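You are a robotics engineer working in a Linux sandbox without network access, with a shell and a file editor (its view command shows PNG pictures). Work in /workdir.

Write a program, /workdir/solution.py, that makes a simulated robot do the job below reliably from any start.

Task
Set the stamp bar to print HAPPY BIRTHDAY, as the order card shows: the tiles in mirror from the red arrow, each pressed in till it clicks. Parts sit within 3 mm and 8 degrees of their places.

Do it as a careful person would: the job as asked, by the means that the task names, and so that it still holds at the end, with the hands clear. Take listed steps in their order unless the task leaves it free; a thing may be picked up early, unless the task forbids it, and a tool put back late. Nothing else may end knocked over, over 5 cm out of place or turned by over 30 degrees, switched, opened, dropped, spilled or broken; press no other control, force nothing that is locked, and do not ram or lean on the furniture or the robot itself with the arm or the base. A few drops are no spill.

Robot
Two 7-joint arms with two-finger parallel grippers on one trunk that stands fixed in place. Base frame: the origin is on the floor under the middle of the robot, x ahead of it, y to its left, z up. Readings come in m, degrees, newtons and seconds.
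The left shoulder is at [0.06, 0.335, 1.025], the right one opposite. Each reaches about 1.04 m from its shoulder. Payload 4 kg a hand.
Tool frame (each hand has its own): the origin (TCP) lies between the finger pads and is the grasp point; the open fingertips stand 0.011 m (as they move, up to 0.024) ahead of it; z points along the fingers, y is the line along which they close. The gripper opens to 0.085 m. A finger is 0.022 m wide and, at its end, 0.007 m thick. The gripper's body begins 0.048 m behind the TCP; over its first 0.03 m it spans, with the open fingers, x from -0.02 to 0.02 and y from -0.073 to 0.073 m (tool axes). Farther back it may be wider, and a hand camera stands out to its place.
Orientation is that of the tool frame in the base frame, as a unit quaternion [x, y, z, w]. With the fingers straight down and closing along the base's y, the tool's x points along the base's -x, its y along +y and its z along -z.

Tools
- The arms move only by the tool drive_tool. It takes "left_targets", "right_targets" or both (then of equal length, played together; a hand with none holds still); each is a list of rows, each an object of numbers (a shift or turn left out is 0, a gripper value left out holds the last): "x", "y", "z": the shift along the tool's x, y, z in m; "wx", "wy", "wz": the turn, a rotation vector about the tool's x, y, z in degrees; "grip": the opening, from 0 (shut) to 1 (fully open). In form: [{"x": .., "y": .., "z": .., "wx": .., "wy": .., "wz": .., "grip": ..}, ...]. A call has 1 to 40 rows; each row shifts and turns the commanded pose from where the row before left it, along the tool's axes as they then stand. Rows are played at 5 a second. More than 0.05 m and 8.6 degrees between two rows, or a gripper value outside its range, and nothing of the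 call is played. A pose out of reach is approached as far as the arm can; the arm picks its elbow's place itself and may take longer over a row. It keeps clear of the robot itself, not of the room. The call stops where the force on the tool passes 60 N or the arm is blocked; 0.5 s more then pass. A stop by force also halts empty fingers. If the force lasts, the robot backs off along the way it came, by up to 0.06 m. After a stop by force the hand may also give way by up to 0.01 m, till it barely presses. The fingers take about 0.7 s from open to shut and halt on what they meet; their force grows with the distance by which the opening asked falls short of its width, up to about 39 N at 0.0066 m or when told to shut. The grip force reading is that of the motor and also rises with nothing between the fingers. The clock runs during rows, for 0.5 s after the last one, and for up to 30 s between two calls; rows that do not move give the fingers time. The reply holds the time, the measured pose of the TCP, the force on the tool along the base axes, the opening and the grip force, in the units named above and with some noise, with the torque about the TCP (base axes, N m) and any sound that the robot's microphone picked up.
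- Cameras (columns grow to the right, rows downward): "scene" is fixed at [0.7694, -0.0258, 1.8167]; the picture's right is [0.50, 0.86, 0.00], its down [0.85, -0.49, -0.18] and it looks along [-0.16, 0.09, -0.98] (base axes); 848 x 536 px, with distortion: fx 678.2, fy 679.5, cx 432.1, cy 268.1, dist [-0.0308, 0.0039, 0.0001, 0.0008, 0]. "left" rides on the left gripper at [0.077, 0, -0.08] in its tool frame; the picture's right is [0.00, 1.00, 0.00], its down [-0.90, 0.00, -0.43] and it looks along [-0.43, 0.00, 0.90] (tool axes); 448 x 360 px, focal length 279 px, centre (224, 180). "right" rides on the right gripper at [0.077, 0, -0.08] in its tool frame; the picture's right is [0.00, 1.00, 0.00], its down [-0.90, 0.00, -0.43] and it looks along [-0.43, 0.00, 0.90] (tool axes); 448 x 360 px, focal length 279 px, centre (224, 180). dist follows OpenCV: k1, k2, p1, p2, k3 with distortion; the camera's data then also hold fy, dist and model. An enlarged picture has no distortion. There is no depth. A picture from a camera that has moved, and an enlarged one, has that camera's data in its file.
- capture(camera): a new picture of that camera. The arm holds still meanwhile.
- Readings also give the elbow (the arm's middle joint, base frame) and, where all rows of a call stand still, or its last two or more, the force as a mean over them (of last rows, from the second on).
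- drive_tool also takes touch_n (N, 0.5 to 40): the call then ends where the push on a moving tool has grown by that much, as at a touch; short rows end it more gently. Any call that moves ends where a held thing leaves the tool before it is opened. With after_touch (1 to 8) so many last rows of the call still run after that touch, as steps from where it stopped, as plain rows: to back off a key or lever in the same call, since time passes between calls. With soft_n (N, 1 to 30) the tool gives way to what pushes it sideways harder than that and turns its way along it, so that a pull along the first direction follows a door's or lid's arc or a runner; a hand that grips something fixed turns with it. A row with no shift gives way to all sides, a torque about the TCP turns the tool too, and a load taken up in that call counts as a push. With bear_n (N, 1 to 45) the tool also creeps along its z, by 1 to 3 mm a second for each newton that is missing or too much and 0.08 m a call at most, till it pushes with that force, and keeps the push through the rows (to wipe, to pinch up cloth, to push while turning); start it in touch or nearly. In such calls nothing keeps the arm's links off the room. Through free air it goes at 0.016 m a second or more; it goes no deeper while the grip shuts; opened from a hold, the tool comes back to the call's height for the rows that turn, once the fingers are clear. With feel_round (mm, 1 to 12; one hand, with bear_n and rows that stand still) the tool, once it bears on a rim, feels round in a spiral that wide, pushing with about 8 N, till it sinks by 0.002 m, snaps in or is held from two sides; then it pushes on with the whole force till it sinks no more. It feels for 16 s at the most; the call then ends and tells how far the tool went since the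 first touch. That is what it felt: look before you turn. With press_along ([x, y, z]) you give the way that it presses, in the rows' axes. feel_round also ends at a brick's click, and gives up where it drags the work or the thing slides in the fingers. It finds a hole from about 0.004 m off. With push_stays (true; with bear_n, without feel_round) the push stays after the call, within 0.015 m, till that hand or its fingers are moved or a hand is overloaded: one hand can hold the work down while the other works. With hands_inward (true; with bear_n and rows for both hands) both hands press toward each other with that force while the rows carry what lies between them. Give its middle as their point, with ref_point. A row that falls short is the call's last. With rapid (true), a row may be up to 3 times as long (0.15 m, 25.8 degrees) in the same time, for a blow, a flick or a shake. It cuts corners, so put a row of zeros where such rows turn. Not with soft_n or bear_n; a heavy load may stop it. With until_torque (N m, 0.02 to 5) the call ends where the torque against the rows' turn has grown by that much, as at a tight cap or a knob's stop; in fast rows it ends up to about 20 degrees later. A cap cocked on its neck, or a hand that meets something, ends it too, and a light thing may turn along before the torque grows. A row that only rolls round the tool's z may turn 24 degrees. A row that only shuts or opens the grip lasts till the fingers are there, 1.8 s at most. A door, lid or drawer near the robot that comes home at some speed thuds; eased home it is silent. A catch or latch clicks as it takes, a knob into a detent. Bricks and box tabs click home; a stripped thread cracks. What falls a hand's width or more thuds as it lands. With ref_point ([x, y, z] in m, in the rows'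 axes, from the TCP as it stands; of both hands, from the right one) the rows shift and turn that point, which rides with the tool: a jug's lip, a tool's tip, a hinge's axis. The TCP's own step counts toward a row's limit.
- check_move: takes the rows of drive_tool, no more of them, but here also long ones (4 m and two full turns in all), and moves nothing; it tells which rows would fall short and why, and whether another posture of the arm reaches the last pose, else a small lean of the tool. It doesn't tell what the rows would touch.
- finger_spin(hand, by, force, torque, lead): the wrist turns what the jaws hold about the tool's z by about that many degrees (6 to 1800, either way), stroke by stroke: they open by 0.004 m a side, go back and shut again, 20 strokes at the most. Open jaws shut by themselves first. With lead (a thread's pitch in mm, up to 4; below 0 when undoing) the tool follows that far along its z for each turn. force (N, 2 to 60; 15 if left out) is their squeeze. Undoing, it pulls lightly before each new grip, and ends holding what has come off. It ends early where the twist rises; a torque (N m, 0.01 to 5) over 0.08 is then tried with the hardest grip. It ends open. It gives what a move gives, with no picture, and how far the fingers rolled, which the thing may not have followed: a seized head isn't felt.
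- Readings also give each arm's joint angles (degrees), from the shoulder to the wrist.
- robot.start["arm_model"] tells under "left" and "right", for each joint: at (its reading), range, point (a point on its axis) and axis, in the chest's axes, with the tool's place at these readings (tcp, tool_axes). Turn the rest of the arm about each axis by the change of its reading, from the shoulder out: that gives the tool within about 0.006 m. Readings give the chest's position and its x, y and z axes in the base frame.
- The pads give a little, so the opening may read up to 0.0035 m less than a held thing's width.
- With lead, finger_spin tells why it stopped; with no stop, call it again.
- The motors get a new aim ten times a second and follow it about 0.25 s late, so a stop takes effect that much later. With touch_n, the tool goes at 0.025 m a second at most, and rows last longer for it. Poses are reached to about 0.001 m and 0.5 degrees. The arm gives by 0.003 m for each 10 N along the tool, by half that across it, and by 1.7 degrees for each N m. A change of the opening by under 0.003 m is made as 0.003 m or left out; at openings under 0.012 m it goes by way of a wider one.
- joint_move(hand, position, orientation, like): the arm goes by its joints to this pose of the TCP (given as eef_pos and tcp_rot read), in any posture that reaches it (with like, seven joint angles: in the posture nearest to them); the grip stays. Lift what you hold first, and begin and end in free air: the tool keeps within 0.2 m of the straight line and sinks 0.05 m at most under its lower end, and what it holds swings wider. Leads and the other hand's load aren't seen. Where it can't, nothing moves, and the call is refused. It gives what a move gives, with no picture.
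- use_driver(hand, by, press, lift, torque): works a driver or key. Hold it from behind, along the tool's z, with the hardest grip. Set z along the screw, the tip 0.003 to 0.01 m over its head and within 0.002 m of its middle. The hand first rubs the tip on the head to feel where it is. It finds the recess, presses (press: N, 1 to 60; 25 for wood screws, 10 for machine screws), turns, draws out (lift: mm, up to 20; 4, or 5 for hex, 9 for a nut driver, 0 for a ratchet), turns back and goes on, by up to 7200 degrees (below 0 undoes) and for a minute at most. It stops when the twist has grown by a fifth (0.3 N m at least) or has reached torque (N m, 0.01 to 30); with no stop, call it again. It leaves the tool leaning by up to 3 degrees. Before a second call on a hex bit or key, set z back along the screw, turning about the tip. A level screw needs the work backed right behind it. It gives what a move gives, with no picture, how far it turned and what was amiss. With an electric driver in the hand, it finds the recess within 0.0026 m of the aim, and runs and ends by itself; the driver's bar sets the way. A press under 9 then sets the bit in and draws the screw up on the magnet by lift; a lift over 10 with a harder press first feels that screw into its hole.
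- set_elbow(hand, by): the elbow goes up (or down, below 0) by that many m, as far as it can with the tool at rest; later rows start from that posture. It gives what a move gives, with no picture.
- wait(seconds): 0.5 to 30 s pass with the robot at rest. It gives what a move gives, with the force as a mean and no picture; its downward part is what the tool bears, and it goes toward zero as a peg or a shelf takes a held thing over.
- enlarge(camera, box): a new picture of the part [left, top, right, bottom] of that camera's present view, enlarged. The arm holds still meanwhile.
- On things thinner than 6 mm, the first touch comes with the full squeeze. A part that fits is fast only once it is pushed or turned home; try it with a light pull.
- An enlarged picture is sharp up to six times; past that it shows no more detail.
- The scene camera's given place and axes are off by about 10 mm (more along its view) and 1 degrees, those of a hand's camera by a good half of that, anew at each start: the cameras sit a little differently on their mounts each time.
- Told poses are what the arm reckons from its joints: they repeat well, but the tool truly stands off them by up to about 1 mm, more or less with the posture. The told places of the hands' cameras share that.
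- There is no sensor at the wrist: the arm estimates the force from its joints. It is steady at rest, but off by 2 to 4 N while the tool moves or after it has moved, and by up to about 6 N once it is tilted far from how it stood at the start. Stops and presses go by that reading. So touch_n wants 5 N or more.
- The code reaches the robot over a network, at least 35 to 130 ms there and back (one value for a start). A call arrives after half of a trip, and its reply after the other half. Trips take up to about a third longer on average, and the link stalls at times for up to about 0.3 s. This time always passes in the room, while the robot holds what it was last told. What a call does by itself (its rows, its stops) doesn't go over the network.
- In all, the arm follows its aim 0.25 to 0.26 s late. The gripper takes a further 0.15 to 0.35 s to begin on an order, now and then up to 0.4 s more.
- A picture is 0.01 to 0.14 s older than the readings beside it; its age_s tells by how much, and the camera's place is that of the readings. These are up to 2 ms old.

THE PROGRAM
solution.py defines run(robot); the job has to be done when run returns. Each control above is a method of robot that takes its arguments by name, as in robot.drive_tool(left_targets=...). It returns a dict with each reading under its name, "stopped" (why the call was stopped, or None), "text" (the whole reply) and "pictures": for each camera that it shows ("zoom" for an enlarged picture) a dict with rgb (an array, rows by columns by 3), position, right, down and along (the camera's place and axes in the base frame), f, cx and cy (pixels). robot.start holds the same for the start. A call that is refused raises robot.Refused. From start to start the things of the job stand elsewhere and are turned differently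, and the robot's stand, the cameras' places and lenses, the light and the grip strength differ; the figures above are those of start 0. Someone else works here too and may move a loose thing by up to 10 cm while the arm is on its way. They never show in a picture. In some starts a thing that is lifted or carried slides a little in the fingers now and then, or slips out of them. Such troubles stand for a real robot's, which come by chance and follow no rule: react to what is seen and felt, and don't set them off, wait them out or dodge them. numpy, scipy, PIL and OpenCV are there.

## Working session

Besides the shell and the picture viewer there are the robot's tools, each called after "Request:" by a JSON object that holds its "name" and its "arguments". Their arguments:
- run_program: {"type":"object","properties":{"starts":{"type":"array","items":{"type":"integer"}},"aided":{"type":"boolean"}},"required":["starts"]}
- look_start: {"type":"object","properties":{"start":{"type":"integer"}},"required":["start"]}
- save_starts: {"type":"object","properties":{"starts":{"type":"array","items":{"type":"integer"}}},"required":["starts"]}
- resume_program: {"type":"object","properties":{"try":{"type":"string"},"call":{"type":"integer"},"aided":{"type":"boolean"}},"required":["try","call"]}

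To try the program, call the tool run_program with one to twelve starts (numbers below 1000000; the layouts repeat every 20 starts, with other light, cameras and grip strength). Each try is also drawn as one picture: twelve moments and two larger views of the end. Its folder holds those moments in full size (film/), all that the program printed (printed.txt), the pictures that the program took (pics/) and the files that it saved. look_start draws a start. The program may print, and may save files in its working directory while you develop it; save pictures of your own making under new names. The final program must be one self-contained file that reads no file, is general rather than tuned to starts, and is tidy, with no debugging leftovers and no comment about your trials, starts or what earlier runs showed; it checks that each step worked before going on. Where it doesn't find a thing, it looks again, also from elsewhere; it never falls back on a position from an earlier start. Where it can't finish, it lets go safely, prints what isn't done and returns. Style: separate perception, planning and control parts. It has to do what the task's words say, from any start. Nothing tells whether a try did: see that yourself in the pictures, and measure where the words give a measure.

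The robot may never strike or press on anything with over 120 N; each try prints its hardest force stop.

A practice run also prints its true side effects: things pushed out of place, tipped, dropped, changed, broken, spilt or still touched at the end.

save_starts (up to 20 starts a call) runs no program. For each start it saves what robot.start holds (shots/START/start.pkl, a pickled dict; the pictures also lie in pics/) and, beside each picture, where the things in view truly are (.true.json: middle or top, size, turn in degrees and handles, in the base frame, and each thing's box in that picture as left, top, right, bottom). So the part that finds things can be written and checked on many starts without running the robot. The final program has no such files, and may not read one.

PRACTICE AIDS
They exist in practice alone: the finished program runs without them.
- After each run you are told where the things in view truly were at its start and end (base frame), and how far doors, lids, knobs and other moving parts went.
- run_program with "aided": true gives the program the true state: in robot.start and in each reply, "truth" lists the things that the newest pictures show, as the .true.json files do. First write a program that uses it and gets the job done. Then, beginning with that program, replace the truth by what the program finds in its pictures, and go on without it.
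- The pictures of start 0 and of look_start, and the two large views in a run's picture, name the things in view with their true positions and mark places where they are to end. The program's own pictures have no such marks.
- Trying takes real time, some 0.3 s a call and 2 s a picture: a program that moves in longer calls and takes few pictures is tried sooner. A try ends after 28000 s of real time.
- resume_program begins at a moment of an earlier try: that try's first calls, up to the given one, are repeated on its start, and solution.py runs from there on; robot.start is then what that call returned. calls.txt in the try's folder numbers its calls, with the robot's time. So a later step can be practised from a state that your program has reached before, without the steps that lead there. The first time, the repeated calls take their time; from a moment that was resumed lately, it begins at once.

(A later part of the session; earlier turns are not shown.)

```bash
cd /workdir; cat src/13_cloud.py src/14_table.py src/20_arm.py
```

```text
# =============================================================================
# Perception: whatever else stands on the table
# =============================================================================

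def stereo_points(view, partners):
    """Points on the edges in a wide view, in its camera's frame, by sweeping level planes.

    The partners are taken a few centimetres away, one sideways and one ahead.
    """
    def detail(v):
        grey = np.log(cv2.GaussianBlur(v.rgb.astype(np.float32).mean(axis=2), (0, 0), 0.7) + 20.0)
        return grey - cv2.GaussianBlur(grey, (0, 0), 2.5)

    free = clear_of_fingers().astype(np.float32)
    own, others = detail(view), [np.dstack([detail(p), free]) for p in partners]
    drop = 1.0 / np.linspace(1.0 / (view.eye[2] + 0.3), 1.0 / 0.12, 160)
    energy = cv2.blur(own * own, (5, 5))
    costs = np.empty((len(drop),) + own.shape, np.float32)
    for k, z in enumerate(view.eye[2] - drop):
        plane = pose_of([0.0, 0.0, z])
        back = np.linalg.inv(view.homography(plane))
        total = 0.0
        for partner, image in zip(partners, others):
            warped = cv2.warpPerspective(image, partner.homography(plane) @ back, tuple(view.size),
                                         flags=cv2.INTER_LINEAR | cv2.WARP_INVERSE_MAP)
            cost = np.minimum(cv2.blur((warped[..., 0] - own) ** 2, (5, 5)) / (energy + 2e-4), 1.5)
            total = total + np.where(warped[..., 1] > 0.99, cost, 0.6)
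        costs[k] = total / len(partners)
    rows, columns = np.nonzero((np.abs(own) > 0.03) & (energy > 0.03 ** 2) & (free > 0))
    curves = costs[:, rows, columns].T
    best = curves.argmin(axis=1)
    inner = np.clip(best, 1, len(drop) - 2)
    a, b, c = (curves[np.arange(len(best)), inner + k] for k in (-1, 0, 1))
    rival = np.where(np.abs(np.arange(len(drop)) - best[:, None]) > 4, curves, np.inf).min(axis=1)
    sure = (best == inner) & (b < 0.36) & (rival > 1.5 * b + 0.08)
    index = inner + 0.5 * (a - c) / np.maximum(a + c - 2.0 * b, 1e-6)
    heights = view.eye[2] - 1.0 / np.interp(index, np.arange(len(drop)), 1.0 / drop)
    points = view.at_height(np.column_stack([columns, rows])[sure], heights[sure, None])
    points = points[(np.linalg.norm(points - view.eye, axis=1) < 0.75) & (points[:, 2] > TABLE_Z - 0.04)]
    return carry(inverse(view.pose), points)


def thinned(points, size):
    """One point, the mean, for each cube of that size."""
    _, which, count = np.unique(np.floor(points / size).astype(int), axis=0, return_inverse=True, return_counts=True)
    return np.column_stack([np.bincount(which.ravel(), column) for column in points.T]) / count[:, None]


def merge_scans(scans, agreement):
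    """The points of (view, points) scans that a scan from elsewhere bears out, or that lie thick."""
    clouds = []
    for view, points in scans:
        cloud = carry(view.pose, points)
        near = ((cloud[:, :2] > WORK_AREA[0] - 0.1) & (cloud[:, :2] < WORK_AREA[1] + 0.15)).all(axis=1)
        clouds.append(cloud[near])
    trees = [cKDTree(cloud) for cloud in clouds]
    kept = []
    for k, cloud in enumerate(clouds):
        votes = sum(np.isfinite(tree.query(cloud, k=[3], distance_upper_bound=agreement)[0][:, 0])
                    for j, tree in enumerate(trees) if j != k)
        dense = trees[k].query_ball_point(cloud, 0.01, return_length=True)
        kept.append(cloud[dense >= np.where(votes > 0, 8, 36)])
    return thinned(np.concatenate(kept), 0.004)


def with_tall_things_filled_in(cloud, table_z):
    """Tall things show only in part from above, so each is taken for a full column."""
    heights = cloud[:, 2] - table_z
    low, tall, middling = cloud[heights <= 0.14], cloud[heights > 0.14], cloud[heights > 0.045, :2]
    tall = tall[cKDTree(tall[:, :2]).query_ball_point(tall[:, :2], 0.05, return_length=True) >= 20]
    if not len(tall):
        return low
    around = 0.012 * np.array([about(Z, turn)[:2, 0] for turn in range(0, 360, 60)])
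    base = [middling[cKDTree(tall[:, :2]).query(middling)[0] < 0.04], (tall[:, None, :2] + around).reshape(-1, 2)]
    base = thinned(np.vstack(base), 0.012)
    levels = np.linspace(table_z + 0.02, max(np.percentile(tall[:, 2], 98) + 0.01, table_z + 0.28), 18)
    return np.vstack([low, *(np.column_stack([base, np.full(len(base), z)]) for z in levels)])


TILE_POINTS = np.vstack([box_edge_samples(box, 3.0 * MM)[:, 0] for box in (TILE_BODY, TILE_FOOT, TILE_RELIEF)])
BAR_POINTS = np.array(list(itertools.product(np.linspace(*BAR_BOX[:, 0], 87), np.linspace(*BAR_BOX[:, 1], 7), [0.0])))


@dataclass
class Table:
    """What is known of the table and of the things on it."""
    z: float = TABLE_Z
    bar: np.ndarray = None
    filled: set = field(default_factory=set)
    tiles: list = field(default_factory=list)          # the loose ones
    cloud: np.ndarray = None                           # edge points of everything else
    phantoms: list = field(default_factory=list)       # sightings that a closer look did not bear out
    ground: list = field(default_factory=list)         # places where a tile has lain
    bad_spots: list = field(default_factory=list)      # places that would not take a tile

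    def seat(self, slot):
        return self.bar @ seat_in_bar(slot)

    def set_tiles(self):
        return [Tile(self.seat(slot), TEXT[slot], checked=True) for slot in self.filled]

    def note_tile(self, tile):
        """Enters a sighting in place of the earlier ones of that tile, unless it only shows less of the same."""
        known = self.tile_at(tile.middle)
        if known and known.letter and not tile.letter and np.linalg.norm(known.middle - tile.middle) < 0.007:
            return
        if all(np.linalg.norm(tile.middle - other.middle) > 0.012 for other in self.set_tiles()):
            self.tiles = [t for t in self.tiles if np.linalg.norm(t.middle - tile.middle) > 0.015] + [tile]
            if tile.sure:
                self.cloud = self.cloud[~tile.touches(self.cloud)]
                self.ground.append(tile.middle[:2])

    def is_news(self, tile):
        """Whether a sighting adds to what is known, and is not one that has twice proved false."""
        if known := self.tile_at(tile.middle):
            return tile.quality > known.quality and not (known.checked and known.letter)
        alike = [np.linalg.norm(tile.middle - t.middle) < 0.008 and tile.letter == t.letter for t in self.phantoms]
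        return sum(alike) < 2 and all(np.linalg.norm(tile.middle - t.middle) > 0.012 for t in self.set_tiles())

    def sits_in(self, tile, slot):
        """Whether the tile stands in its slot and only wants pressing."""
        distance, angle = gap_between(tile.pose, self.seat(slot))
        if TEXT[slot] in HALF_TURN_ALIKE:
            angle = min(angle, 180.0 - angle)
        return tile.letter == TEXT[slot] and distance < 3.7 * MM and angle < 8.0 and tile.tilt < 8.0

    def doubtful_tiles(self):
        """Loose tiles that may turn out to bear another letter than is known of them, the likeliest first."""
        known = [tile.letter for tile in self.tiles + self.set_tiles()]
        blank = [tile for tile in self.tiles if tile.letter is None]
        misread = [tile for tile in self.tiles if tile.letter and not tile.checked and (
            tile.quality < 1.0 or known.count(tile.letter) > max(TEXT.count(tile.letter), 1))]
        return sorted(blank, key=lambda tile: -tile.quality) + sorted(misread, key=lambda tile: tile.quality)

    def tile_at(self, point):
        near = [t for t in self.tiles if np.linalg.norm(t.middle - point) < 0.016]
        return min(near, key=lambda t: np.linalg.norm(t.middle - point), default=None)

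    def forget(self, tile):
        self.tiles = [t for t in self.tiles if t is not tile]

    def shows_flat(self, point):
        """Whether the survey found only flat things, such as the card's print, round the point."""
        heights = self.cloud[np.linalg.norm(self.cloud[:, :2] - point[:2], axis=1) < 0.01, 2] - self.z
        heights = heights[heights < 0.06]
        return len(heights) >= 5 and np.percentile(heights, 80) < 0.013

    def known_points(self, without=None, with_bar=True):
        """Points on the tiles and the bar."""
        tiles = [t for t in self.tiles if t.sure and t is not without] + (self.set_tiles() if with_bar else [])
        bar = carry(self.bar, BAR_POINTS if with_bar else BAR_POINTS[:0])
        return np.vstack([bar, *(carry(t.pose, TILE_POINTS) for t in tiles)])

    def unexplained(self, spots):
        """The spots that no tile with a known letter accounts for."""
        known = np.reshape([t.middle for t in self.tiles + self.set_tiles() if t.letter], (-1, 3))
        return spots[~(np.linalg.norm(spots[:, None] - known, axis=2) < 0.021).any(axis=1)]


# =============================================================================
# Planning: where an arm reaches and where it has room
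# =============================================================================

SHOULDER = np.array([0.06, 0.335, 1.025])      # the left one
UPPER_ARM, FOREARM, WRIST_TO_TCP = 0.421, 0.314, 0.310
ROW_SHIFT, ROW_TURN = 0.046, 8.0
TRAVEL_ROOM = 0.020                            # kept on the way, beyond each part's own margin
FAR = 0.03                                     # more room than this is of no interest


def posture(side, tools, swivel=30.0):
    """For tool poses: wrist, elbow, the wrist's bend and its roll. swivel swings the elbow outward."""
    shoulder = SHOULDER * [1.0, side, 1.0]
    wrist = tools[..., :3, 3] - WRIST_TO_TCP * tools[..., :3, 2]
    span = np.linalg.norm(wrist - shoulder, axis=-1, keepdims=True)
    line = (wrist - shoulder) / span
    up = unit(Z - line * line[..., 2:])
    swing = np.cos(np.radians(swivel)) * up + np.sin(np.radians(swivel)) * side * np.cross(up, line)
    along = np.minimum((span ** 2 + UPPER_ARM ** 2 - FOREARM ** 2) / (2.0 * span), UPPER_ARM)
    elbow = shoulder + along * line + np.sqrt(UPPER_ARM ** 2 - along ** 2) * swing
    x, y, z = np.einsum("...i,...ij->j...", unit(wrist - elbow), tools[..., :3, :3])
    return wrist, elbow, np.degrees(np.arccos(np.clip(z, -1.0, 1.0))), np.degrees(np.arctan2(-y, x))


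def tilt_of(tools):
    return np.degrees(np.arccos(np.clip(-tools[..., 2, 2], -1.0, 1.0)))


def strain(side, tools, roll_limit=162.0):
    """A cost that grows as tool poses near the end of the arm's reach; infinite beyond it."""
    wrist, _, bend, roll = posture(side, tools)
    span = np.linalg.norm(wrist - SHOULDER * [1.0, side, 1.0], axis=-1)
    spare = np.stack([(0.728 - span) / 0.035, (span - 0.30) / 0.06, (113.0 - bend) / 8.0, (bend - 18.0) / 20.0,
                      (roll_limit - np.abs(roll)) / 20.0, (wrist[..., 0] - 0.17) / 0.06,
                      (0.45 + side * wrist[..., 1]) / 0.1, (64.0 - tilt_of(tools)) / 5.0])
    return np.where(spare.min(axis=0) > 0.0, 3.0 * (np.clip(1.0 - spare, 0.0, 1.0) ** 2).sum(axis=0), np.inf)


def bodies_of_hand(opening, held=None):
    """The hand's parts as (pose in the tool's frame, box, rounding, margin wanted); the fingers come first."""
    half = opening / 2.0 / MM
    rows = []
    for way in (1.0, -1.0):
        rows += [([-8.5, way * (half + 2.5), -16], [8.5, way * (half + 4.5), 21], 2.5, 0),
                 ([-7.5, way * half, -20], [7.5, way * (half + 13), 16], 0, 0)]
    rows += [([-15, -half - 33, -50], [15, half + 33, -18], 0, 4),          # knuckles
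             ([-20, -68, -95], [20, 68, -48], 0, 6),                        # palm
             ([30, -22, -125], [100, 22, -72], 0, 8),                       # camera
             ([-55, -16, -127], [-30, 16, -78], 0, 8),
             ([30, -47, -171], [76, 47, -137], 0, 8),
             ([0, 0, -290], [0, 0, -115], 42, 8),                           # wrist
             ([0, 0, -310], [0, 0, -310], 56, 8)]
    bodies = [(np.eye(4), np.sort([a, b], axis=0) * MM, rounding * MM, margin * MM) for a, b, rounding, margin in rows]
    return bodies + [(held, box, 0.0, 0.0) for box in (TILE_BODY, TILE_FOOT) if held is not None]


class Obstacles:
    """The table, and points on everything that stands on it."""

    def __init__(self, table, without=None, with_bar=True):
        known, rough = table.known_points(without, with_bar), table.cloud[table.cloud[:, 2] > table.z + 7 * MM]
        rough = rough[~without.touches(rough)] if without else rough
        heights = rough[:, 2] - table.z
        rough[heights < 0.016, 2] = np.minimum(rough[heights < 0.016, 2], table.z + 0.012)
        doubt = np.select([heights < 0.016, heights < 0.045], [7 * MM, 4 * MM], 0.0)    # stereo swells low things
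        self.points, self.doubt = np.vstack([known, rough]), np.append(np.zeros(len(known)), doubt)
        self.floor, self.tree = table.z, cKDTree(self.points)

    def gaps(self, poses, box, rounding):
        """Least distance to a rounded box at each of the poses, as far as that is of interest."""
        gaps = (poses[:, 2, :3] @ corners(box).T).min(axis=1) + poses[:, 2, 3] - self.floor
        middles = poses[:, :3, :3] @ box.mean(axis=0) + poses[:, :3, 3]
        radius = np.linalg.norm(box[1] - box[0]) / 2.0 + rounding + FAR + 0.01
        for k, near in enumerate(self.tree.query_ball_point(middles, radius)):
            if near:
                local = (self.points[near] - poses[k, :3, 3]) @ poses[k, :3, :3]
                gaps[k] = min(gaps[k], (box_distance(box, local) + self.doubt[near]).min())
        return gaps - rounding

    def room(self, side, tools, bodies):
        """Least room beyond its margin that any of the bodies or the forearm has, at each tool pose."""
        tools = np.reshape(tools, (-1, 4, 4))
        rooms = [self.gaps(tools @ pose, box, rounding) - margin for pose, box, rounding, margin in bodies]
        for swivel in (10.0, 60.0):
            wrist, elbow, _, _ = posture(side, tools, swivel)
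            forearm = wrist + np.linspace(0.1, 1.0, 8)[:, None, None] * (elbow - wrist)
            rooms.append(self.tree.query(forearm, distance_upper_bound=0.1)[0].min(axis=0) - 0.055)
        return np.minimum(np.min(rooms, axis=0), FAR)


def lean_and_yaw(tool):
    """Tool axes as a turn about the vertical, and a lean (a rotation vector) that follows it."""
    lean = unit(np.cross(-Z, tool[:3, 2])) * np.radians(tilt_of(tool))
    upright = rotation(-lean) @ tool[:3, :3]
    return lean, np.degrees(np.arctan2(-upright[1, 0], -upright[0, 0]))


def leg(start, goal, extra_turns=0, fineness=1.0):
    """Tool poses, a row or less apart, along the straight way to the goal."""
    (lean, yaw), (last_lean, last_yaw) = lean_and_yaw(start), lean_and_yaw(goal)
    turn = (last_yaw - yaw + 180.0) % 360.0 - 180.0 + 360.0 * extra_turns
    shift = goal[:3, 3] - start[:3, 3]
    swing = np.degrees(np.linalg.norm(last_lean - lean))
    sweep = np.sqrt(turn ** 2 + swing ** 2 + abs(turn) * swing * np.linalg.norm(last_lean + lean) / 2.0)
    count = max(1, int(np.ceil(fineness * max(np.linalg.norm(shift) / ROW_SHIFT, sweep / ROW_TURN))))
    return [pose_of(start[:3, 3] + s * shift, rotation(lean + s * (last_lean - lean)) @ fingers_down(yaw + s * turn))
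            for s in np.arange(1, count + 1) / count]


def backed(tool, distance):
    return shifted(tool, -distance * tool[:3, 2])


def via_points(start, goal, floor, wary):
    """Ever more roundabout ways: each as the poses before its main leg and those after it.

    The first wary of them, the lowest, are left out for all but short moves.
    """
    def raised(tool, z):
        return shifted(tool, max(z - tool[2, 3], 0.0) * Z)

    heights = floor + np.array([0.085, 0.11, 0.14, 0.18, 0.23, 0.28, 0.33])
    plain = [([], [])] + [([raised(start, height)], [raised(goal, height)]) for height in heights]
    yield from plain[min(wary, 6) if gap_between(start, goal)[0] > 0.1 else 0:]
    chance = np.random.default_rng(0)
    for _ in range(150):
        ends = []
        for tool in (start, goal):
            near = backed(tool, chance.uniform(0.0, 0.1))
            place = near[:3, 3] + chance.uniform([-0.16, -0.12, 0.0], [0.04, 0.12, 0.14])
            ends.append([near, pose_of(place, fingers_down(lean_and_yaw(tool)[1]))][:chance.integers(3)])
        yield ends[0], ends[1][::-1]


def routes(side, start, roll, goal, obstacles, bodies, wary=0):
    """Clear ways to the goal, each a list of tool poses a row apart; roll is the wrist's at the start."""
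    def path(before, after, turns, fineness):
        stops = [start, *before, *after, goal]
        return [pose for k, (a, b) in enumerate(zip(stops, stops[1:])) if not np.allclose(a, b)
                for pose in leg(a, b, turns if k == len(before) else 0, fineness)] or [goal]

    def reachable(tools):
        rolls = np.unwrap([roll, *posture(side, tools)[3]], period=360.0)
        stuck = ~np.isfinite(strain(side, np.array([start, *tools]), np.inf))
        return (np.abs(rolls).max() < max(172.0, np.abs(rolls[:2]).max() + 4.0) and abs(rolls[-1]) < 180.0
                and not stuck[np.argmin(stuck):].any())

    ends = obstacles.room(side, [start, goal], bodies)
    for before, after in via_points(start, goal, obstacles.floor, wary):
        for turns in (0, -1, 1):
            if reachable(np.array(path(before, after, turns, 1.0))):
                tools = np.array(path(before, after, turns, 3.0))
                apart = np.linalg.norm(tools[:, None, :3, 3] - [start[:3, 3], goal[:3, 3]], axis=2)
                wanted = np.minimum((ends + 0.2 * apart).min(axis=1) - 1.5 * MM, TRAVEL_ROOM)
                if (obstacles.room(side, tools, bodies) >= wanted).all():
                    yield path(before, after, turns, 1.0)
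                break
```

```bash
cd /workdir; cat src/21_grasps.py src/30_control.py
```

```text
# =============================================================================
# Planning: how to take a tile and where to put it
# =============================================================================

READY = 0.038                                  # the hand waits this far short of a tile
LIFT = 0.012                                   # a tile is first lifted straight up by this
HOVER = 0.040                                  # and is looked at this far over its place
FINGER_PLAY = 0.009                            # opening beyond a tile's width
PAD_OUTLINE = np.array([[side * x, 0.0, z] for side in (-1, 1)
                        for x, z in [(8.5, 23.5), (10.3, 22.8)] + [(11.0, z) for z in range(21, -6, -2)]]) * MM


@dataclass(eq=False)
class Grasp:
    tool: np.ndarray            # the tool's pose in the tile's frame
    width: float
    cost: float = 0.0
    square: bool = True         # whether the pads lie flat on two of the tile's faces

    @property
    def opening(self):
        return self.width + FINGER_PLAY

    @property
    def bodies(self):
        """The hand's parts with the tile held."""
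        return bodies_of_hand(self.width, inverse(self.tool))


@functools.cache
def all_grasps():
    """Grips across the tile's length and width, from all round, at several depths and offsets."""
    grasps = []
    for closing, pitch, depth, offset in itertools.product(
            (Y, -Y, X, -X), range(-180, 180, 10), (2.5, 0.5, -1.5), (0.0, -2.5, 2.5, -4.5, 4.5)):
        along = about(closing, pitch) @ -Z
        tip = TILE_BODY.mean(axis=0) + (depth * along + offset * np.cross(closing, Z)) * MM
        tool = pose_of(tip - FINGERTIP * along, np.column_stack([np.cross(closing, along), closing, along]))
        cost = 0.09 * (2.5 - depth) ** 2 + 0.04 * offset ** 2
        grasps.append(Grasp(tool, 2.0 * np.abs(closing) @ TILE_BODY[1], cost))
    return grasps


def rough_grasps(tile):
    """Grips from any side, however the tile is turned: good enough to bring it out of a tight place."""
    grasps = []
    for yaw, pitch in itertools.product(range(0, 360, 12), range(-60, 61, 6)):
        axes = tile.pose[:3, :3].T @ fingers_down(yaw, pitch)
        tool = pose_of(TILE_BODY.mean(axis=0) - (FINGERTIP - 2.0 * MM) * axes[:, 2], axes)
        skew = np.degrees(np.arccos(min(np.abs(axes[:, 1]).max(), 1.0)))
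        grasps.append(Grasp(tool, np.ptp(corners(TILE_BODY) @ axes[:, 1]), skew / 15.0, square=False))
    return grasps


def seating_cost(tools, slot, filled, leeway=0.0):
    """Cost of holding a tile so (tool poses in the seat's frame) to set it; infinite if the pads are in the way.

    A pad that reaches past the tile's side comes down on the tile next to it.
    """
    pads = np.einsum("nij,pj->npi", tools[:, :3, :3], PAD_OUTLINE) + tools[:, None, :3, 3]
    ways = [way for way in (1, -1) if slot - way in filled]
    low_x = np.where(pads[..., 2] < MM, pads[..., 0], 0.0)
    reach = np.max([0.0 * low_x] + [way * low_x for way in ways], axis=(0, 2))
    overhang = np.maximum(reach - (11.2 if len(ways) == 2 else 10.3) * MM, 0.0)
    depth = -pads[..., 2].min(axis=1)
    costs = (tilt_of(tools) / 16.0) ** 2 + 6.0 * overhang / MM + (len(ways) == 2) * np.maximum(depth / MM - 5.0, 0.0)
    fits = (np.abs(tools[:, 1, 1]) > 0.9) & (tilt_of(tools) < 36.0) & (overhang <= leeway)
    return np.where(fits & (depth < -TILE_BODY[0, 2] - 2 * MM + 2 * leeway), costs, np.inf)


def approach(tool):
    """The poses that the hand passes in taking a tile, or in putting it down."""
    lifted = shifted(tool, LIFT * Z)
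    return np.array([tool, backed(tool, READY / 2), backed(tool, READY), lifted, backed(lifted, READY - LIFT)])


def hovering(tool, over_bar):
    """Where a held tile is looked at before it goes down. Over the bar, the hand stands aside to show the slot."""
    return shifted(tool, HOVER * Z - (0.028 * unit(tool[:3, 0] * [1.0, 1.0, 0.0]) if over_bar else 0.0))


def wriggle(tool):
    """Poses that work a tile's foot through the slot's bevelled mouth, which catches on a straight push."""
    heights = [6.5, 5.5, 4.5, 3.5] + [2.5] * 9
    circling = [1.3 * about(Z, 60.0 * k)[:, 0] + height * Z for k, height in enumerate(heights)]
    return [shifted(tool, step * MM) for step in [8.0 * Z, *circling, 2.5 * Z]]


def crowding(side, tools, opening, obstacles, for_fingers=None):
    """A cost that grows as the hand comes near other things; infinite if it would strike them."""
    bodies = bodies_of_hand(opening)
    fingers = (for_fingers or obstacles).room(side, tools, bodies[:4]).min()
    rest = obstacles.room(side, tools, bodies[4:]).min()
    if fingers < -1.0 * MM or rest < 0.0:
        return np.inf
    return 4.0 * np.exp(-fingers / (2.5 * MM)) + 6.0 * (1.0 - rest / FAR) ** 3


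def blindness(tool, point, obstacles):
    """A cost for a tool pose from which something may hide the point from the hand's camera."""
    eye = carry(tool, LENS_PLACE)
    sight = point + unit(eye - point) * np.linspace(0.05, np.linalg.norm(eye - point), 12)[:, None]
    return 5.0 * (obstacles.tree.query(sight)[0].min() < 0.014)


def effort(side, tools):
    return strain(side, tools) + (tilt_of(tools) / 32.0) ** 2


@dataclass(eq=False)
class Goal:
    """A place for a tile: a slot, or a free spot on the table."""
    pose: np.ndarray            # in the bar's frame for a slot, else in the base frame
    slot: int = None
    cost: float = 0.0

    def place(self, table):
        return self.pose if self.slot is None else table.bar @ self.pose


@dataclass
class Plan:
    side: float
    grasp: Grasp
    goal: Goal
    cost: float


def slot_goals(slot):
    turns = (0.0, 180.0) if TEXT[slot] in HALF_TURN_ALIKE else (0.0,)
    return [Goal(seat_in_bar(slot) @ pose_of(axes=about(Z, turn)), slot) for turn in turns]


def free_spots(table, tile, count=14):
    """(place, cost) of bare spots that lie among the bar and the tiles' places, and so are on the table."""
    known, heights = table.known_points(without=tile), table.cloud[:, 2] - table.z
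    hull = ConvexHull([*table.ground, *carry(table.bar, corners(BAR_BOX))[:, :2]]).equations
    spots = np.array(list(itertools.product(*(np.arange(low, high, 0.012) for low, high in WORK_AREA.T))))
    outside = (spots @ hull[:, :2].T + hull[:, 2]).max(axis=1)
    spots, outside = spots[outside < 0.01], outside[outside < 0.01]

    def distance_to(points):
        return cKDTree(points[:, :2]).query(spots)[0]

    solid = distance_to(np.vstack([known, table.cloud[heights > 0.02], *table.bad_spots]))
    high = distance_to(table.cloud[heights > 0.05])
    around = cKDTree(table.cloud[:, :2]).query_ball_point(spots, 0.024)
    costs = (np.clip((0.055 - solid) / 0.015, 0.0, None) ** 2 + np.clip((0.15 - high) / 0.035, 0.0, None) ** 2
             + [np.clip(heights[some] / 0.008 - 0.4, 0.0, 1.0).sum() / 12.0 for some in around]
             + 5.0 * np.linalg.norm(spots - table.bar[:2, 3], axis=1)
             + 30.0 * np.clip(spots[:, 0] - table.bar[0, 3] - 0.1, 0.0, None) + 200.0 * np.clip(outside + 0.005, 0.0, None))
    costs[(solid < 0.033) | (high < 0.06)] = np.inf
    chosen = []
    for k in np.argsort(costs):
        if len(chosen) < count and costs[k] < 12.0 and all(np.linalg.norm(spots[k] - s) > 0.04 for s, _ in chosen):
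            chosen.append((spots[k], costs[k]))
    return chosen


def resting_goals(table, tile, stances):
    """Ways to set a tile down on the table in one of the stances, which are (axes, cost)."""
    def resting(spot, axes):
        pose = pose_of([*spot, 0.0], axes)
        return shifted(pose, (table.z - lowest_point(pose)) * Z)

    return [Goal(resting(spot, about(Z, yaw) @ axes), None, cost + extra)
            for spot, cost in free_spots(table, tile) for axes, extra in stances for yaw in range(0, 360, 30)]


class Planner:
    """Chooses hand, grasp and goal for one tile.

    barred lists (side, tool pose) where a hand has failed; stops, where the tile has been set down before.
    """

    def __init__(self, table, tile, slot, barred=(), stops=()):
        self.table, self.tile, self.slot, self.barred, self.stops = table, tile, slot, barred, stops
        self.obstacles = Obstacles(table, without=tile)
        self.beside_bar = Obstacles(table, without=tile, with_bar=False)

    def hand_costs(self, side, tools):
        """effort, plus a dear price near poses at which that hand has already failed."""
        costs = effort(side, tools)
        for other_side, pose in self.barred:
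            near = np.linalg.norm(tools[..., :3, 3] - pose[:3, 3], axis=-1) < 0.02
            alike = np.einsum("...ij,ij", tools[..., :3, :3], pose[:3, :3]) > 1.0 + 2.0 * np.cos(np.radians(15.0))
            costs = costs + 12.0 * (near & alike) * (side == other_side)
        return costs

    def placing_costs(self, side, grasps, goals, leeway=0.0):
        """Costs, by grasp and goal, of all but the crowding at the goal."""
        tools = np.array([grasp.tool for grasp in grasps])
        costs = self.hand_costs(side, np.array([goal.place(self.table) for goal in goals]) @ tools[:, None])
        for k, goal in enumerate(goals):
            costs[:, k] += goal.cost
            if goal.slot is None:
                costs[:, k] += sum(3.0 + 5.0 * (np.linalg.norm(goal.pose[:3, 3] - stop) < 0.03) for stop in self.stops)
            else:
                in_seat = inverse(seat_in_bar(goal.slot)) @ goal.pose @ tools
                costs[:, k] += seating_cost(in_seat, goal.slot, self.table.filled, leeway)
        return costs

    def crowding_at(self, side, grasp, goal):
        tool = goal.place(self.table) @ grasp.tool
        tools = [tool, backed(tool, READY), hovering(tool, goal.slot is not None)]
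        if not np.isfinite(strain(side, np.array(tools))).all():
            return np.inf
        return crowding(side, tools, grasp.opening, self.obstacles, None if goal.slot is None else self.beside_bar)

    def cheapest(self, side, grasps, goals, costs, taking, best):
        """The cheapest plan, or best if there is none cheaper; taking gives a grasp's further cost."""
        looked = 0
        for flat in np.argsort(costs, axis=None):
            i, k = np.unravel_index(flat, costs.shape)
            if costs[i, k] >= (best.cost - 0.1 if best else 100.0) or looked > 150:
                break
            cost = costs[i, k] + taking(side, grasps[i])
            if cost < (best.cost if best else np.inf):
                looked += 1
                cost += self.crowding_at(side, grasps[i], goals[k])
                if cost < (best.cost if best else np.inf):
                    best = Plan(side, grasps[i], goals[k], cost)
        return best

    def onward_costs(self, poses):
        """What it takes to bring the tile to its slot in one go, from each of these poses on a free spot."""
        grasps, goals, onward = all_grasps(), slot_goals(self.slot), np.full(len(poses), 60.0)
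        for side in SIDES:
            costs = self.placing_costs(side, grasps, goals) + [[grasp.cost] for grasp in grasps]
            for i, k in zip(*np.unravel_index(np.argsort(costs, axis=None)[:60], costs.shape)):
                total = costs[i, k] + effort(side, poses @ grasps[i].tool)
                if (total < onward).any():
                    onward = np.minimum(onward, total + self.crowding_at(side, grasps[i], goals[k]))
        return onward

    def parking_goals(self):
        """Ways to set the tile down so that it is a step nearer to its slot."""
        stances = [(np.eye(3), 8.0)] + [(about(Y, turn), 25.0) for turn in (-90.0, 90.0) if self.tile.tilt > 100.0]
        goals = resting_goals(self.table, self.tile, stances)
        upright = [goal for goal in goals if goal.pose[2, 2] > 0.9]
        if self.slot is not None and upright:
            for goal, cost in zip(upright, self.onward_costs(np.array([goal.pose for goal in upright]))):
                goal.cost += cost
        return goals

    def options(self, square=True):
        """Ever longer ways to the slot, each as (least cost, grasps, function that lists the goals)."""
        table, tile = self.table, self.tile
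        if square and self.slot is not None:
            yield 0.0, all_grasps(), lambda: slot_goals(self.slot)
        if square:
            yield 9.0, all_grasps(), self.parking_goals
        yield 40.0, rough_grasps(tile), lambda: resting_goals(table, tile, [(tile.pose[:3, :3], 40.0)])

    def plan(self, hands):
        """The best plan for the tile as it lies, or None. hands: (present tool pose, cost of using it) by side."""
        @functools.cache
        def taking(side, grasp):
            tools = approach(self.tile.pose @ grasp.tool)
            if not np.isfinite(strain(side, tools)).all():
                return np.inf
            return (crowding(side, tools, grasp.opening, self.obstacles)
                    + blindness(tools[2], self.tile.middle, self.obstacles))

        best = None
        for least, grasps, listing in self.options():
            if best and best.cost < least:
                break
            goals, tools = listing(), self.tile.pose @ np.array([grasp.tool for grasp in grasps])
            for side, (present, extra) in hands.items():
                costs = self.hand_costs(side, tools) + [grasp.cost + extra for grasp in grasps]
                costs += np.abs(posture(side, tools)[3] - posture(side, present)[3]) / 300.0
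                usable = np.nonzero(np.isfinite(costs))[0]
                if len(usable) and goals:
                    some = [grasps[i] for i in usable]
                    costs = costs[usable, None] + self.placing_costs(side, some, goals)
                    best = self.cheapest(side, some, goals, costs, taking, best)
        return best

    def plan_held(self, side, grasp):
        """The best goal for the tile as it is held, or None."""
        best = None
        for least, _, listing in self.options(grasp.square):
            if not (best and best.cost < least) and (goals := listing()):
                costs = self.placing_costs(side, [grasp], goals, 2.0 * MM)
                best = self.cheapest(side, [grasp], goals, costs, lambda *_: 0.0, best)
        return best


# =============================================================================
# Control: the hands
# =============================================================================

SURVEY_Z = 1.10
SQUARE_POSTURE = [0.0, 0.0, 0.0, 90.0, 0.0, 90.0, 0.0]         # joint angles: upper arm upright, forearm level
SETTLING_ROWS = 2                              # still rows after a move, so that the next picture is true


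class Trouble(Exception):
    """A step did not go as planned; place is where things should be looked at again."""

    def __init__(self, message, place=None):
        super().__init__(message)
        self.place = place


def rows_along(start, path):
    """drive_tool's rows for a list of tool poses."""
    rows = []
    for a, b in zip([start, *path], path):
        step = inverse(a) @ b
        values = [*step[:3, 3], *np.degrees(rotation_vector(step[:3, :3]))]
        rows.append(dict(zip(("x", "y", "z", "wx", "wy", "wz"), map(float, values))))
    return rows


class Hand:
    """One arm with its gripper and camera."""

    def __init__(self, robot, name):
        self.robot, self.name, self.side = robot, name, SIDES[HANDS.index(name)]
        self.camera = Camera()
        self.offset = np.zeros(3)              # from the pose as read to the pose as the last picture had it
        self.clicks = 0                        # heard so far
        self.tangled = False                   # whether a way was barred only by the arm's present posture
        self.note(robot.start)
        first = View(robot.start["pictures"][name], self.camera)
        self.lens, self.focal = pose_of(LENS_PLACE, self.pose[:3, :3].T @ first.told[:3, :3]), first.f

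    def note(self, reply):
        def reading(key):
            return reply[f"{self.name}_{key}"]

        self.pose = pose_of(reading("eef_pos") + self.offset, Rotation.from_quat(reading("tcp_rot")).as_matrix())
        self.opening = reading("grip_width")
        self.roll = self.side * reading("joint angles")[6]
        self.clicks += any(word in str(reply.get("heard")) for word in ("snap", "click"))

    def drive(self, rows, **options):
        reply = self.robot.drive_tool(**{f"{self.name}_targets": rows}, **options)
        self.note(reply)
        if reply["stopped"] and "touch_n" not in options:
            self.note(self.robot.wait(seconds=0.5))        # fingers that have lost a tile shut meanwhile
        return reply["stopped"]

    def follow(self, path, opening=None, **options):
        """Goes through the poses, which are a row apart; tells why it was stopped, if it was."""
        while True:
            path = leg(self.pose, path[0]) + path[1:]
            rows = rows_along(self.pose, path[:40])
            if opening is not None:
                rows[0]["grip"] = float(opening / FULL_OPENING)
            stopped = self.drive(rows, **options)
            if stopped or len(path) <= 40:
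                return stopped
            path = path[40:]

    def go(self, path, opening=None):
        """Like follow, where nothing should be in the way."""
        stopped = self.follow(path + path[-1:] * SETTLING_ROWS, opening)
        distance, angle = gap_between(self.pose, path[-1])
        if stopped or distance > 0.015 or angle > 5.0:
            raise Trouble(f"the {self.name} hand did not arrive ({stopped or 'out of reach'})")

    def move(self, *goals, opening=None):
        """Goes straight from goal to goal."""
        self.go([pose for a, b in zip([self.pose, *goals], goals) for pose in leg(a, b)], opening)

    def feel_toward(self, goal, force):
        """Goes slowly toward the goal; tells whether it touched something."""
        return bool(self.follow(leg(self.pose, goal), touch_n=force))

    def press(self):
        """Pushes straight down, ever harder, until something clicks; tells whether it did."""
        heard = self.clicks
        for depth in (0.020, 0.030, 0.044):    # the arm gives, so depth makes force
            low, eased = shifted(self.pose, -depth * Z), shifted(self.pose, -1.5 * MM * Z)
            if self.follow([low, low, low, eased], touch_n=40.0) or self.clicks > heard:
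                break
        return self.clicks > heard

    def can_follow(self, path):
        stride = -(-len(path) // 40)
        rows = rows_along(self.pose, path[::-stride][::-1])
        verdict = self.robot.check_move(**{f"{self.name}_targets": rows})["text"]
        self.tangled |= "fall short" in verdict and "another posture of the arm reaches" in verdict
        return "fall short" not in verdict

    def untangle(self):
        """Turns the shoulder back from the end of its range. At the square pose that leaves the hand in place."""
        orientation = Rotation.from_matrix(self.pose[:3, :3]).as_quat().tolist()
        with contextlib.suppress(self.robot.Refused):
            self.note(self.robot.set_elbow(hand=self.name, by=0.2))
            self.note(self.robot.joint_move(hand=self.name, position=self.pose[:3, 3].tolist(),
                                            orientation=orientation, like=SQUARE_POSTURE))

    def grip(self, opening):
        self.drive([{"grip": float(opening / FULL_OPENING)}])

    def let_go(self, opening):
        self.grip(opening)
        self.follow(leg(self.pose, backed(self.pose, READY)) + [backed(self.pose, READY)] * SETTLING_ROWS)

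    def view(self, box=(0.0, 0.0, *PICTURE)):
        picture = self.robot.enlarge(camera=self.name, box=[float(edge) for edge in box])["pictures"]["zoom"]
        view = View(picture, self.camera)
        seen_at = view.told @ inverse(self.lens)
        self.offset = np.clip(self.offset + seen_at[:3, 3] - self.pose[:3, 3], -1.5 * MM, 1.5 * MM)
        self.pose = seen_at
        fingers = bodies_of_hand(self.opening)[:4]
        view.blockers = [(self.pose, grown(box, rounding + 1.3 * MM)) for _, box, rounding, _ in fingers]
        return view

    def aimed_at(self, point, axes, distance):
        """The tool pose with these axes from which the camera sees the point well above the fingers."""
        sight = axes @ self.lens[:3, :3] @ unit(np.array([0.0, -0.2, 1.0]))
        return pose_of(point - distance * sight - axes @ self.lens[:3, 3], axes)

    def zoom_on(self, point, span):
        """An enlarged view that is about span high at the point."""
        local = carry(inverse(self.pose @ self.lens @ self.camera.mount), point)
        depth = max(local[2], 0.02)
        half = PICTURE / 2.0 * np.clip(span * self.focal / depth / PICTURE[1], 1.0 / 6.0, 1.0)
        middle = np.clip(PICTURE / 2.0 + self.focal * local[:2] / depth, half, PICTURE - half)
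        return self.view([*(middle - half), *(middle + half)])


def rest_pose(side):
    return pose_of([0.33, 0.48 * side, SURVEY_Z], fingers_down(180.0))


def square_pose(side):
    return pose_of(SHOULDER * [1.0, side, 1.0] + [FOREARM, 0.0, UPPER_ARM - WRIST_TO_TCP], fingers_down(180.0))


class Arms:
    """Gets the hands about: both at once high over the table, else one at a time with the other at rest."""

    def __init__(self, robot, table):
        self.robot, self.table = robot, table
        self.hands = [Hand(robot, name) for name in HANDS]
        self.busy = None
        self.wary = 0                          # grows when a way turns out not to be clear

    def move_both(self, goals, unwind=False):
        """Takes both hands straight to their goals, open; unwind brings the wrists to the middle of their range."""
        legs = []
        for hand, goal in zip(self.hands, goals):
            options = [leg(hand.pose, goal, turns) for turns in ((0, -1, 1) if unwind else (0,))]
            legs.append(min(options, key=lambda path: abs(
                np.unwrap([hand.roll, *posture(hand.side, np.array(path))[3]], period=360.0)[-1])))
        count = max(map(len, legs)) + SETTLING_ROWS
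        left, right = (rows_along(hand.pose, path + path[-1:] * (count - len(path)))
                       for hand, path in zip(self.hands, legs))
        left[0]["grip"] = right[0]["grip"] = 1.0
        for k in range(0, count, 40):
            reply = self.robot.drive_tool(left_targets=left[k:k + 40], right_targets=right[k:k + 40])
            for hand in self.hands:
                hand.note(reply)
            if reply["stopped"]:
                raise Trouble(f"the hands were stopped ({reply['stopped']})")

    def rest_both(self, unwind=False):
        self.move_both([rest_pose(side) for side in SIDES], unwind)

    def use(self, side):
        """That hand, with the other one out of its way."""
        if self.busy is not None and self.busy.side != side:
            self.rest()
        self.busy = self.hands[SIDES.index(side)]
        return self.busy

    def rest(self):
        if self.busy is not None:
            self.travel(self.busy, rest_pose(self.busy.side))
            self.busy = None

    def travel(self, hand, goal, opening=None, held=None, then=(), obstacles=None):
        """Takes the hand to the goal by a clear way. then: poses that it must be able to go on to."""
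        obstacles = obstacles or Obstacles(self.table)
        bodies = held.bodies if held else bodies_of_hand(max(hand.opening, opening or 0.0))

        def way_to(goal, then=()):
            ways = routes(hand.side, hand.pose, hand.roll, goal, obstacles, bodies, self.wary)
            return next((way for way in itertools.islice(ways, 8) if hand.can_follow(way + list(then))), None)

        hand.tangled = False
        path = way_to(goal, then)
        if path is None and hand.tangled and (way := way_to(square_pose(hand.side))):
            hand.go(way)
            hand.untangle()
            path = way_to(goal, then)
        if path is None:
            raise Trouble(f"the {hand.name} hand finds no way")
        try:
            hand.go(path, opening)
        except Trouble:
            self.wary += held is None or hand.opening > held.width / 2.0
            raise

    def step_aside(self, hand, point):
        """Moves the hand a little, so that its camera sees the point from elsewhere."""
        obstacles, bodies = Obstacles(self.table), bodies_of_hand(hand.opening)
        tools = np.array([shifted(hand.pose, 0.08 * about(Z, way) @ X) for way in range(0, 360, 45)])
        sights = np.array([carry(inverse(tool @ hand.lens), point) for tool in tools])
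        costs = (strain(hand.side, tools) + 10.0 * ((sights[:, :2] / sights[:, 2:] + [0.0, 0.2]) ** 2).sum(axis=1)
                 + [blindness(tool, point, obstacles) for tool in tools])
        costs[obstacles.room(hand.side, tools, bodies) < TRAVEL_ROOM] = np.inf
        if not np.isfinite(costs.min()):
            raise Trouble(f"the {hand.name} hand has no second place to look from")
        self.travel(hand, tools[costs.argmin()], obstacles=obstacles)

    def look_at(self, hand, points, yaws, distance, held=None):
        """Brings the camera to bear on whichever of the points is the easiest, at one of the yaws."""
        obstacles, bodies = Obstacles(self.table), held.bodies if held else bodies_of_hand(hand.opening)
        leans = [np.eye(3)] + [about(about(Z, way) @ X, lean) for way in range(0, 360, 45) for lean in (15, 30)]
        tools = np.array([hand.aimed_at(point, lean @ fingers_down(yaw), distance)
                          for point in points for yaw in yaws for lean in leans])
        costs = effort(hand.side, tools) + (tilt_of(tools @ hand.lens) / 40.0) ** 2
        costs += np.abs(posture(hand.side, tools)[3] - hand.roll) / 300.0
        for k in np.argsort(costs)[:40]:
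            if np.isfinite(costs[k]) and obstacles.room(hand.side, tools[k], bodies)[0] > TRAVEL_ROOM:
                return self.travel(hand, tools[k], held=held, obstacles=obstacles)
        raise Trouble(f"the {hand.name} hand has no place to look from")
```

```bash
cd /workdir; cat src/40_scout.py; 
```

```text
# =============================================================================
# The job: finding things
# =============================================================================

STATIONS = [(0.34, 0.40, 10), (0.34, 0.16, 10), (0.52, 0.16, 30),       # x, y and pitch of the left hand
            (0.70, 0.16, 25), (0.70, 0.40, 25), (0.52, 0.40, 30)]
CALIBRATION_LOOKS = [(180, 0.25), (100, 0.23), (270, 0.25), (330, 0.3), (30, 0.3),      # yaw and distance
                     (225, 0.3), (135, 0.3), (80, 0.3), (290, 0.32)]
SECOND_LOOKS = [([-0.06, 0.0, -0.035], 0.0), ([-0.035, 0.055, -0.035], 1.0),    # shift of the tool, and its cost
                ([-0.035, -0.055, -0.035], 1.0), ([-0.06, 0.0, -0.09], 1.5),
                ([0.0, 0.0, -0.1], 4.0), ([0.03, 0.0, -0.02], 6.0)]


class Scout:
    """Takes the cameras round, and keeps what is known of the table up to date."""

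    def __init__(self, arms, table):
        self.arms, self.table = arms, table
        self.outlooks = self.all_outlooks()

    # ---- the first survey

    def survey(self):
        arms, table = self.arms, self.table
        arms.move_both([pose_of([*hand.pose[:2, 3], SURVEY_Z], hand.pose[:3, :3]) for hand in arms.hands])
        arms.rest_both(unwind=True)
        scans = []
        for shift in (0.0, 0.04, -0.02):
            scans += self.scan(shift)
            table.bar = find_bar([view for view, _ in scans if abs(view.eye[1]) < 0.3], table.z - BAR_BOX[0, 2])
            if table.bar is not None:
                break
        else:
            raise Trouble("the stamp bar is nowhere to be seen")
        table.cloud = with_tall_things_filled_in(merge_scans(scans, 0.012), table.z)
        for looks in (3, len(CALIBRATION_LOOKS)):
            bars = [self.calibrate(arms.use(side), [view for view, _ in scans[k::2]], looks) for k, side in enumerate(SIDES)]
            if np.linalg.norm(bars[0][:2, 3] - bars[1][:2, 3]) < 3 * MM:
                break
        arms.rest()
        table.z = table.bar[2, 3] + BAR_BOX[0, 2] - 0.5 * MM
        table.cloud = with_tall_things_filled_in(merge_scans(scans, 0.005), table.z)
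        table.cloud = table.cloud[box_distance(BAR_BOX, carry(inverse(table.bar), table.cloud)) > 14 * MM]
        self.find_tiles(scans)

    def scan(self, shift):
        """Both hands pass over the table; returns their stereo scans, the left hand's and the right's in turn."""
        hands, scans = self.arms.hands, []
        for x, y, pitch in STATIONS:
            triplets = [[] for _ in hands]
            for ahead, aside in ((0.0, 0.05), (0.045 if x < 0.6 else -0.045, 0.0), (0.0, 0.0)):
                self.arms.move_both([pose_of([x + ahead + shift, side * (y + aside + shift), SURVEY_Z],
                                             fingers_down(180.0, pitch)) for side in SIDES])
                for hand, views in zip(hands, triplets):
                    views.append(hand.view())
            scans += [(view, stereo_points(view, partners)) for *partners, view in triplets]
        for k, hand in enumerate(hands):
            hand.camera.learn_cast([view for view, _ in scans[k::2]])
        self.arms.rest_both()
        return scans

    def calibrate(self, hand, survey_views, looks):
        """Finds how the hand's camera really sits, from so many looks at the bar and a touch on its top."""
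        bar, close = self.table.bar, 0
        sightings = [sighting for view in survey_views if (sighting := sight_bar(view, bar))]
        for yaw, distance in CALIBRATION_LOOKS:
            with contextlib.suppress(Trouble):
                self.arms.look_at(hand, carry(bar, SLOT_X[3:11, None] * X), [hand.side * yaw], distance)
                sightings += filter(None, [sight_bar(hand.view(), bar)])
            if sightings:
                sightings = agreeing(hand.camera, sightings, bar)
                bar = fit_mount(hand.camera, sightings, bar)
            if (close := sum(sighting.view not in survey_views for sighting in sightings)) >= looks:
                break
        if close < 2:
            raise Trouble(f"the {hand.name} camera does not see the bar well enough")
        self.table.bar = bar
        top = self.touch_bar(hand, sightings)
        self.table.bar = fit_mount(hand.camera, sightings, bar, top)
        return self.table.bar

    def touch_bar(self, hand, sightings):
        """A point of the bar's top, felt with the fingertips on its two rails. Adds a close sighting."""
        bar, width, obstacles = self.table.bar, 2.0 * TILE_BODY[1, 1], Obstacles(self.table)
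        tools = [bar @ pose_of([x, 0.0, FINGERTIP], fingers_down(yaw)) for x in SLOT_X[2:-2] for yaw in (0.0, 180.0)]
        tool = min(tools, key=lambda tool: effort(hand.side, tool) + np.linalg.norm(tool[:3, 3] - bar[:3, 3])
                   + abs(posture(hand.side, tool)[3] - hand.roll) / 300.0
                   + crowding(hand.side, [backed(tool, 0.025)], width, obstacles))
        self.arms.travel(hand, backed(tool, 0.025), opening=width, then=[tool])
        pose, found, share = fit_bar([hand.view()], bar)
        if share < 0.72 or gap_between(pose, bar)[0] > 6 * MM:
            return None
        sightings += found
        touched = hand.feel_toward(backed(tool, -0.02), 6.0)
        top = carry(hand.pose, FINGERTIP * Z)
        hand.move(backed(tool, READY))
        return top if touched else None

    def find_tiles(self, scans):
        """Goes back to where the scans were taken, for a closer look at each raised pink spot."""
        hands, table, looked = self.arms.hands, self.table, np.zeros((0, 3))
        for pair in reversed(list(zip(scans[::2], scans[1::2]))):
            spots = [table.unexplained(pink_spots(view, table.z)) for view, _ in pair]
            spots = [np.reshape([spot for spot in own if not table.shows_flat(spot)], (-1, 3)) for own in spots]
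            spots = [own[(np.linalg.norm(own[:, None] - looked, axis=2) < 0.03).sum(axis=1) < 2] for own in spots]
            if any(map(len, spots)):
                self.arms.move_both([view.told @ inverse(hand.lens) for hand, (view, _) in zip(hands, pair)])
                for hand, own in zip(hands, spots):
                    for place, _, tiles in self.read_spots(hand, own):
                        looked = np.vstack([looked, place])
                        for tile in tiles:
                            if table.tile_at(tile.middle) or not table.shows_flat(tile.middle):
                                table.note_tile(tile)
        self.arms.rest_both()

    # ---- looking again

    def read_spots(self, hand, spots):
        """Enlarges the spots one by one: (place, view, the tiles in it that are news)."""
        table, left = self.table, self.table.unexplained(spots)
        while len(left):
            place = left[np.linalg.norm(left - left[0], axis=1) < 0.03].mean(axis=0)
            view = hand.zoom_on(place, 0.10)
            yield place, view, [tile for tile in tiles_in(view, table.z) if table.is_news(tile)]
            left = table.unexplained(left[1:][np.linalg.norm(left[1:] - place, axis=1) > 0.025])

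    def look_over(self, place, yaws, distance=0.27):
        """Notes the tiles round a place, as seen at one of the yaws (of the left hand; the right's in mirror).

        The card's print can pass for tiles in one view, so what is new has to show in a second view too.
        """
        table, busy = self.table, self.arms.busy
        place = np.append(place[:2], table.z + 0.015)
        hand = self.arms.use(busy.side if busy and busy.side * place[1] > -0.1 else np.copysign(1.0, place[1]))
        self.arms.look_at(hand, [place], [hand.side * yaw for yaw in yaws], distance)
        spots = np.vstack([place, pink_spots(hand.view(), table.z)])
        news = [entry for entry in self.read_spots(hand, spots[np.linalg.norm(spots - place, axis=1) < 0.17]) if entry[2]]
        if news:
            self.arms.step_aside(hand, np.mean([spot for spot, _, _ in news], axis=0))
        for _, view, guesses in news:
            if guesses := [tile for tile in guesses if table.is_news(tile)]:
                second = hand.zoom_on(np.mean([tile.middle for tile in guesses], axis=0), 0.10)
                for tile in triangulated([view, second], guesses, table.z):
                    table.note_tile(tile)

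    def all_outlooks(self):
        """Places all over the table with the yaws to look at them from, round after round."""
        for yaws in itertools.cycle([(0, 20, 340), (100, 80), (270, 250), (180, 200)]):
            for k, y in enumerate((0.48, 0.28, 0.09, -0.09, -0.28, -0.48)):
                for x in (0.38, 0.58, 0.78)[::(-1) ** k]:
                    yield np.array([x, y]), yaws

    def search(self, found, places, looks):
        """Looks round the places from all sides, then further afield, until found() or for so many looks."""
        nearby = [(place, yaws) for place in places for yaws in ((180, 160, 200), (0, 30, 330), (90, 110), (270, 250))]
        for place, yaws in itertools.islice(itertools.chain(nearby, self.outlooks), looks):
            try:
                self.look_over(place, yaws)
            except Trouble:
                continue
            if found():
                return True
        return False

    def examine(self, hand, tile, grasp):
        """Looks at the tile from two sides, ending ready to take it; returns it as it is now known."""
        table, obstacles = self.table, Obstacles(self.table)
        ready = backed(tile.pose @ grasp.tool, READY)
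        asides = [(ready @ pose_of(shift), cost) for shift, cost in SECOND_LOOKS]
        aside, _ = min(asides, key=lambda entry: entry[1] + strain(hand.side, entry[0])
                       + crowding(hand.side, [entry[0]], grasp.opening, obstacles)
                       + blindness(entry[0], tile.middle, obstacles))
        self.arms.travel(hand, aside, grasp.opening, obstacles=obstacles)
        first = hand.zoom_on(tile.middle, 0.095)
        guesses = tiles_in(first, table.z)
        self.arms.travel(hand, ready, then=[tile.pose @ grasp.tool], obstacles=obstacles)
        second = hand.zoom_on(tile.middle, 0.085)
        found = triangulated([first, second], guesses, table.z)
        if not any(np.linalg.norm(t.middle - tile.middle) < 0.016 for t in found):
            found = triangulated([first, second], found + [tile] + tiles_in(second, table.z), table.z)
        table.forget(tile)
        for other in found:
            table.note_tile(other)
        seen = table.tile_at(tile.middle)
        if seen is None:
            table.phantoms.append(tile)
            raise Trouble("the tile is not where it was", tile.middle)
        return seen

    def follow_bar(self, view, confirm=False):
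        """Corrects the bar's pose by a close view; tells whether the bar is about where it was."""
        table = self.table
        for along in (0.0, -5 * MM, 5 * MM):
            pose, found, share = fit_bar([view], table.bar @ pose_of(along * X), table.filled, slack=LEVEL_SLACK)
            if share > 0.72 and (not confirm or bar_confirmed(view, pose, table.filled, found)):
                table.bar = pose
                return True
        return False

    def find_bar_again(self, hand, held=None):
        """Finds the bar after it has been moved."""
        table = self.table
        for yaw in (180, 100, 270, 20):
            try:
                self.arms.look_at(hand, carry(table.bar, SLOT_X[3:8, None] * X), [hand.side * yaw], 0.33, held)
            except Trouble:
                continue
            wide = hand.view()
            if held:
                wide.hide_tile(hand.pose @ inverse(held.tool))
            bar = self.bar_by_letters(hand, wide) if table.filled else find_bar([wide], table.bar[2, 3])
            if bar is not None:
                table.bar = bar
                table.tiles = [t for t in table.tiles if not any(table.sits_in(t, slot) for slot in table.filled)]
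                return
        raise Trouble("the stamp bar is not where it was")

    def bar_by_letters(self, hand, wide):
        table = self.table
        spots, first = pink_spots(wide, table.z + 0.014), table.seat(min(table.filled))[:3, 3]
        spots = spots[np.argsort(np.linalg.norm(spots - first, axis=1))]
        for _ in range(8):
            if not len(spots):
                break
            close = hand.zoom_on(spots[0], 0.11)
            bar = bar_from_tiles(wide, close, tiles_in(close, table.z + 0.012), table.filled, table.bar[2, 3])
            if bar is not None:
                return bar
            spots = spots[np.linalg.norm(spots - spots[0], axis=1) > 0.035]
        return None

    def proofread(self):
        """For each filled slot, how far its tile stands over its seat; None where the right letter is not seen."""
        table, heights = self.table, dict.fromkeys(self.table.filled)
        for yaws in ((180, 160, 200), (90, 270), (0, 30, 330)):
            for group in np.array_split(np.arange(len(TEXT)), 2):
                slots = [slot for slot in group if slot in heights and heights[slot] is None]
                if slots:
                    heights.update(self.read_slots(slots, yaws))
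        return heights

    def read_slots(self, slots, yaws):
        table, heights = self.table, {}
        middle = np.mean([table.seat(slot)[:3, 3] for slot in slots], axis=0)
        hand = self.arms.busy or self.arms.use(np.copysign(1.0, middle[1]))
        try:
            self.arms.look_at(hand, [middle], [hand.side * yaw for yaw in yaws], 0.2)
            if not self.follow_bar(hand.view(), confirm=True):
                self.find_bar_again(hand)
                return heights
        except Trouble:
            return heights
        for some in np.array_split(slots, -(-len(slots) // 4)):
            view = hand.zoom_on(np.mean([table.seat(slot)[:3, 3] for slot in some], axis=0), 0.11)
            self.follow_bar(view)
            heights.update({int(slot): height_in_slot(view, table.seat(slot), TEXT[slot]) for slot in some})
        return heights
```

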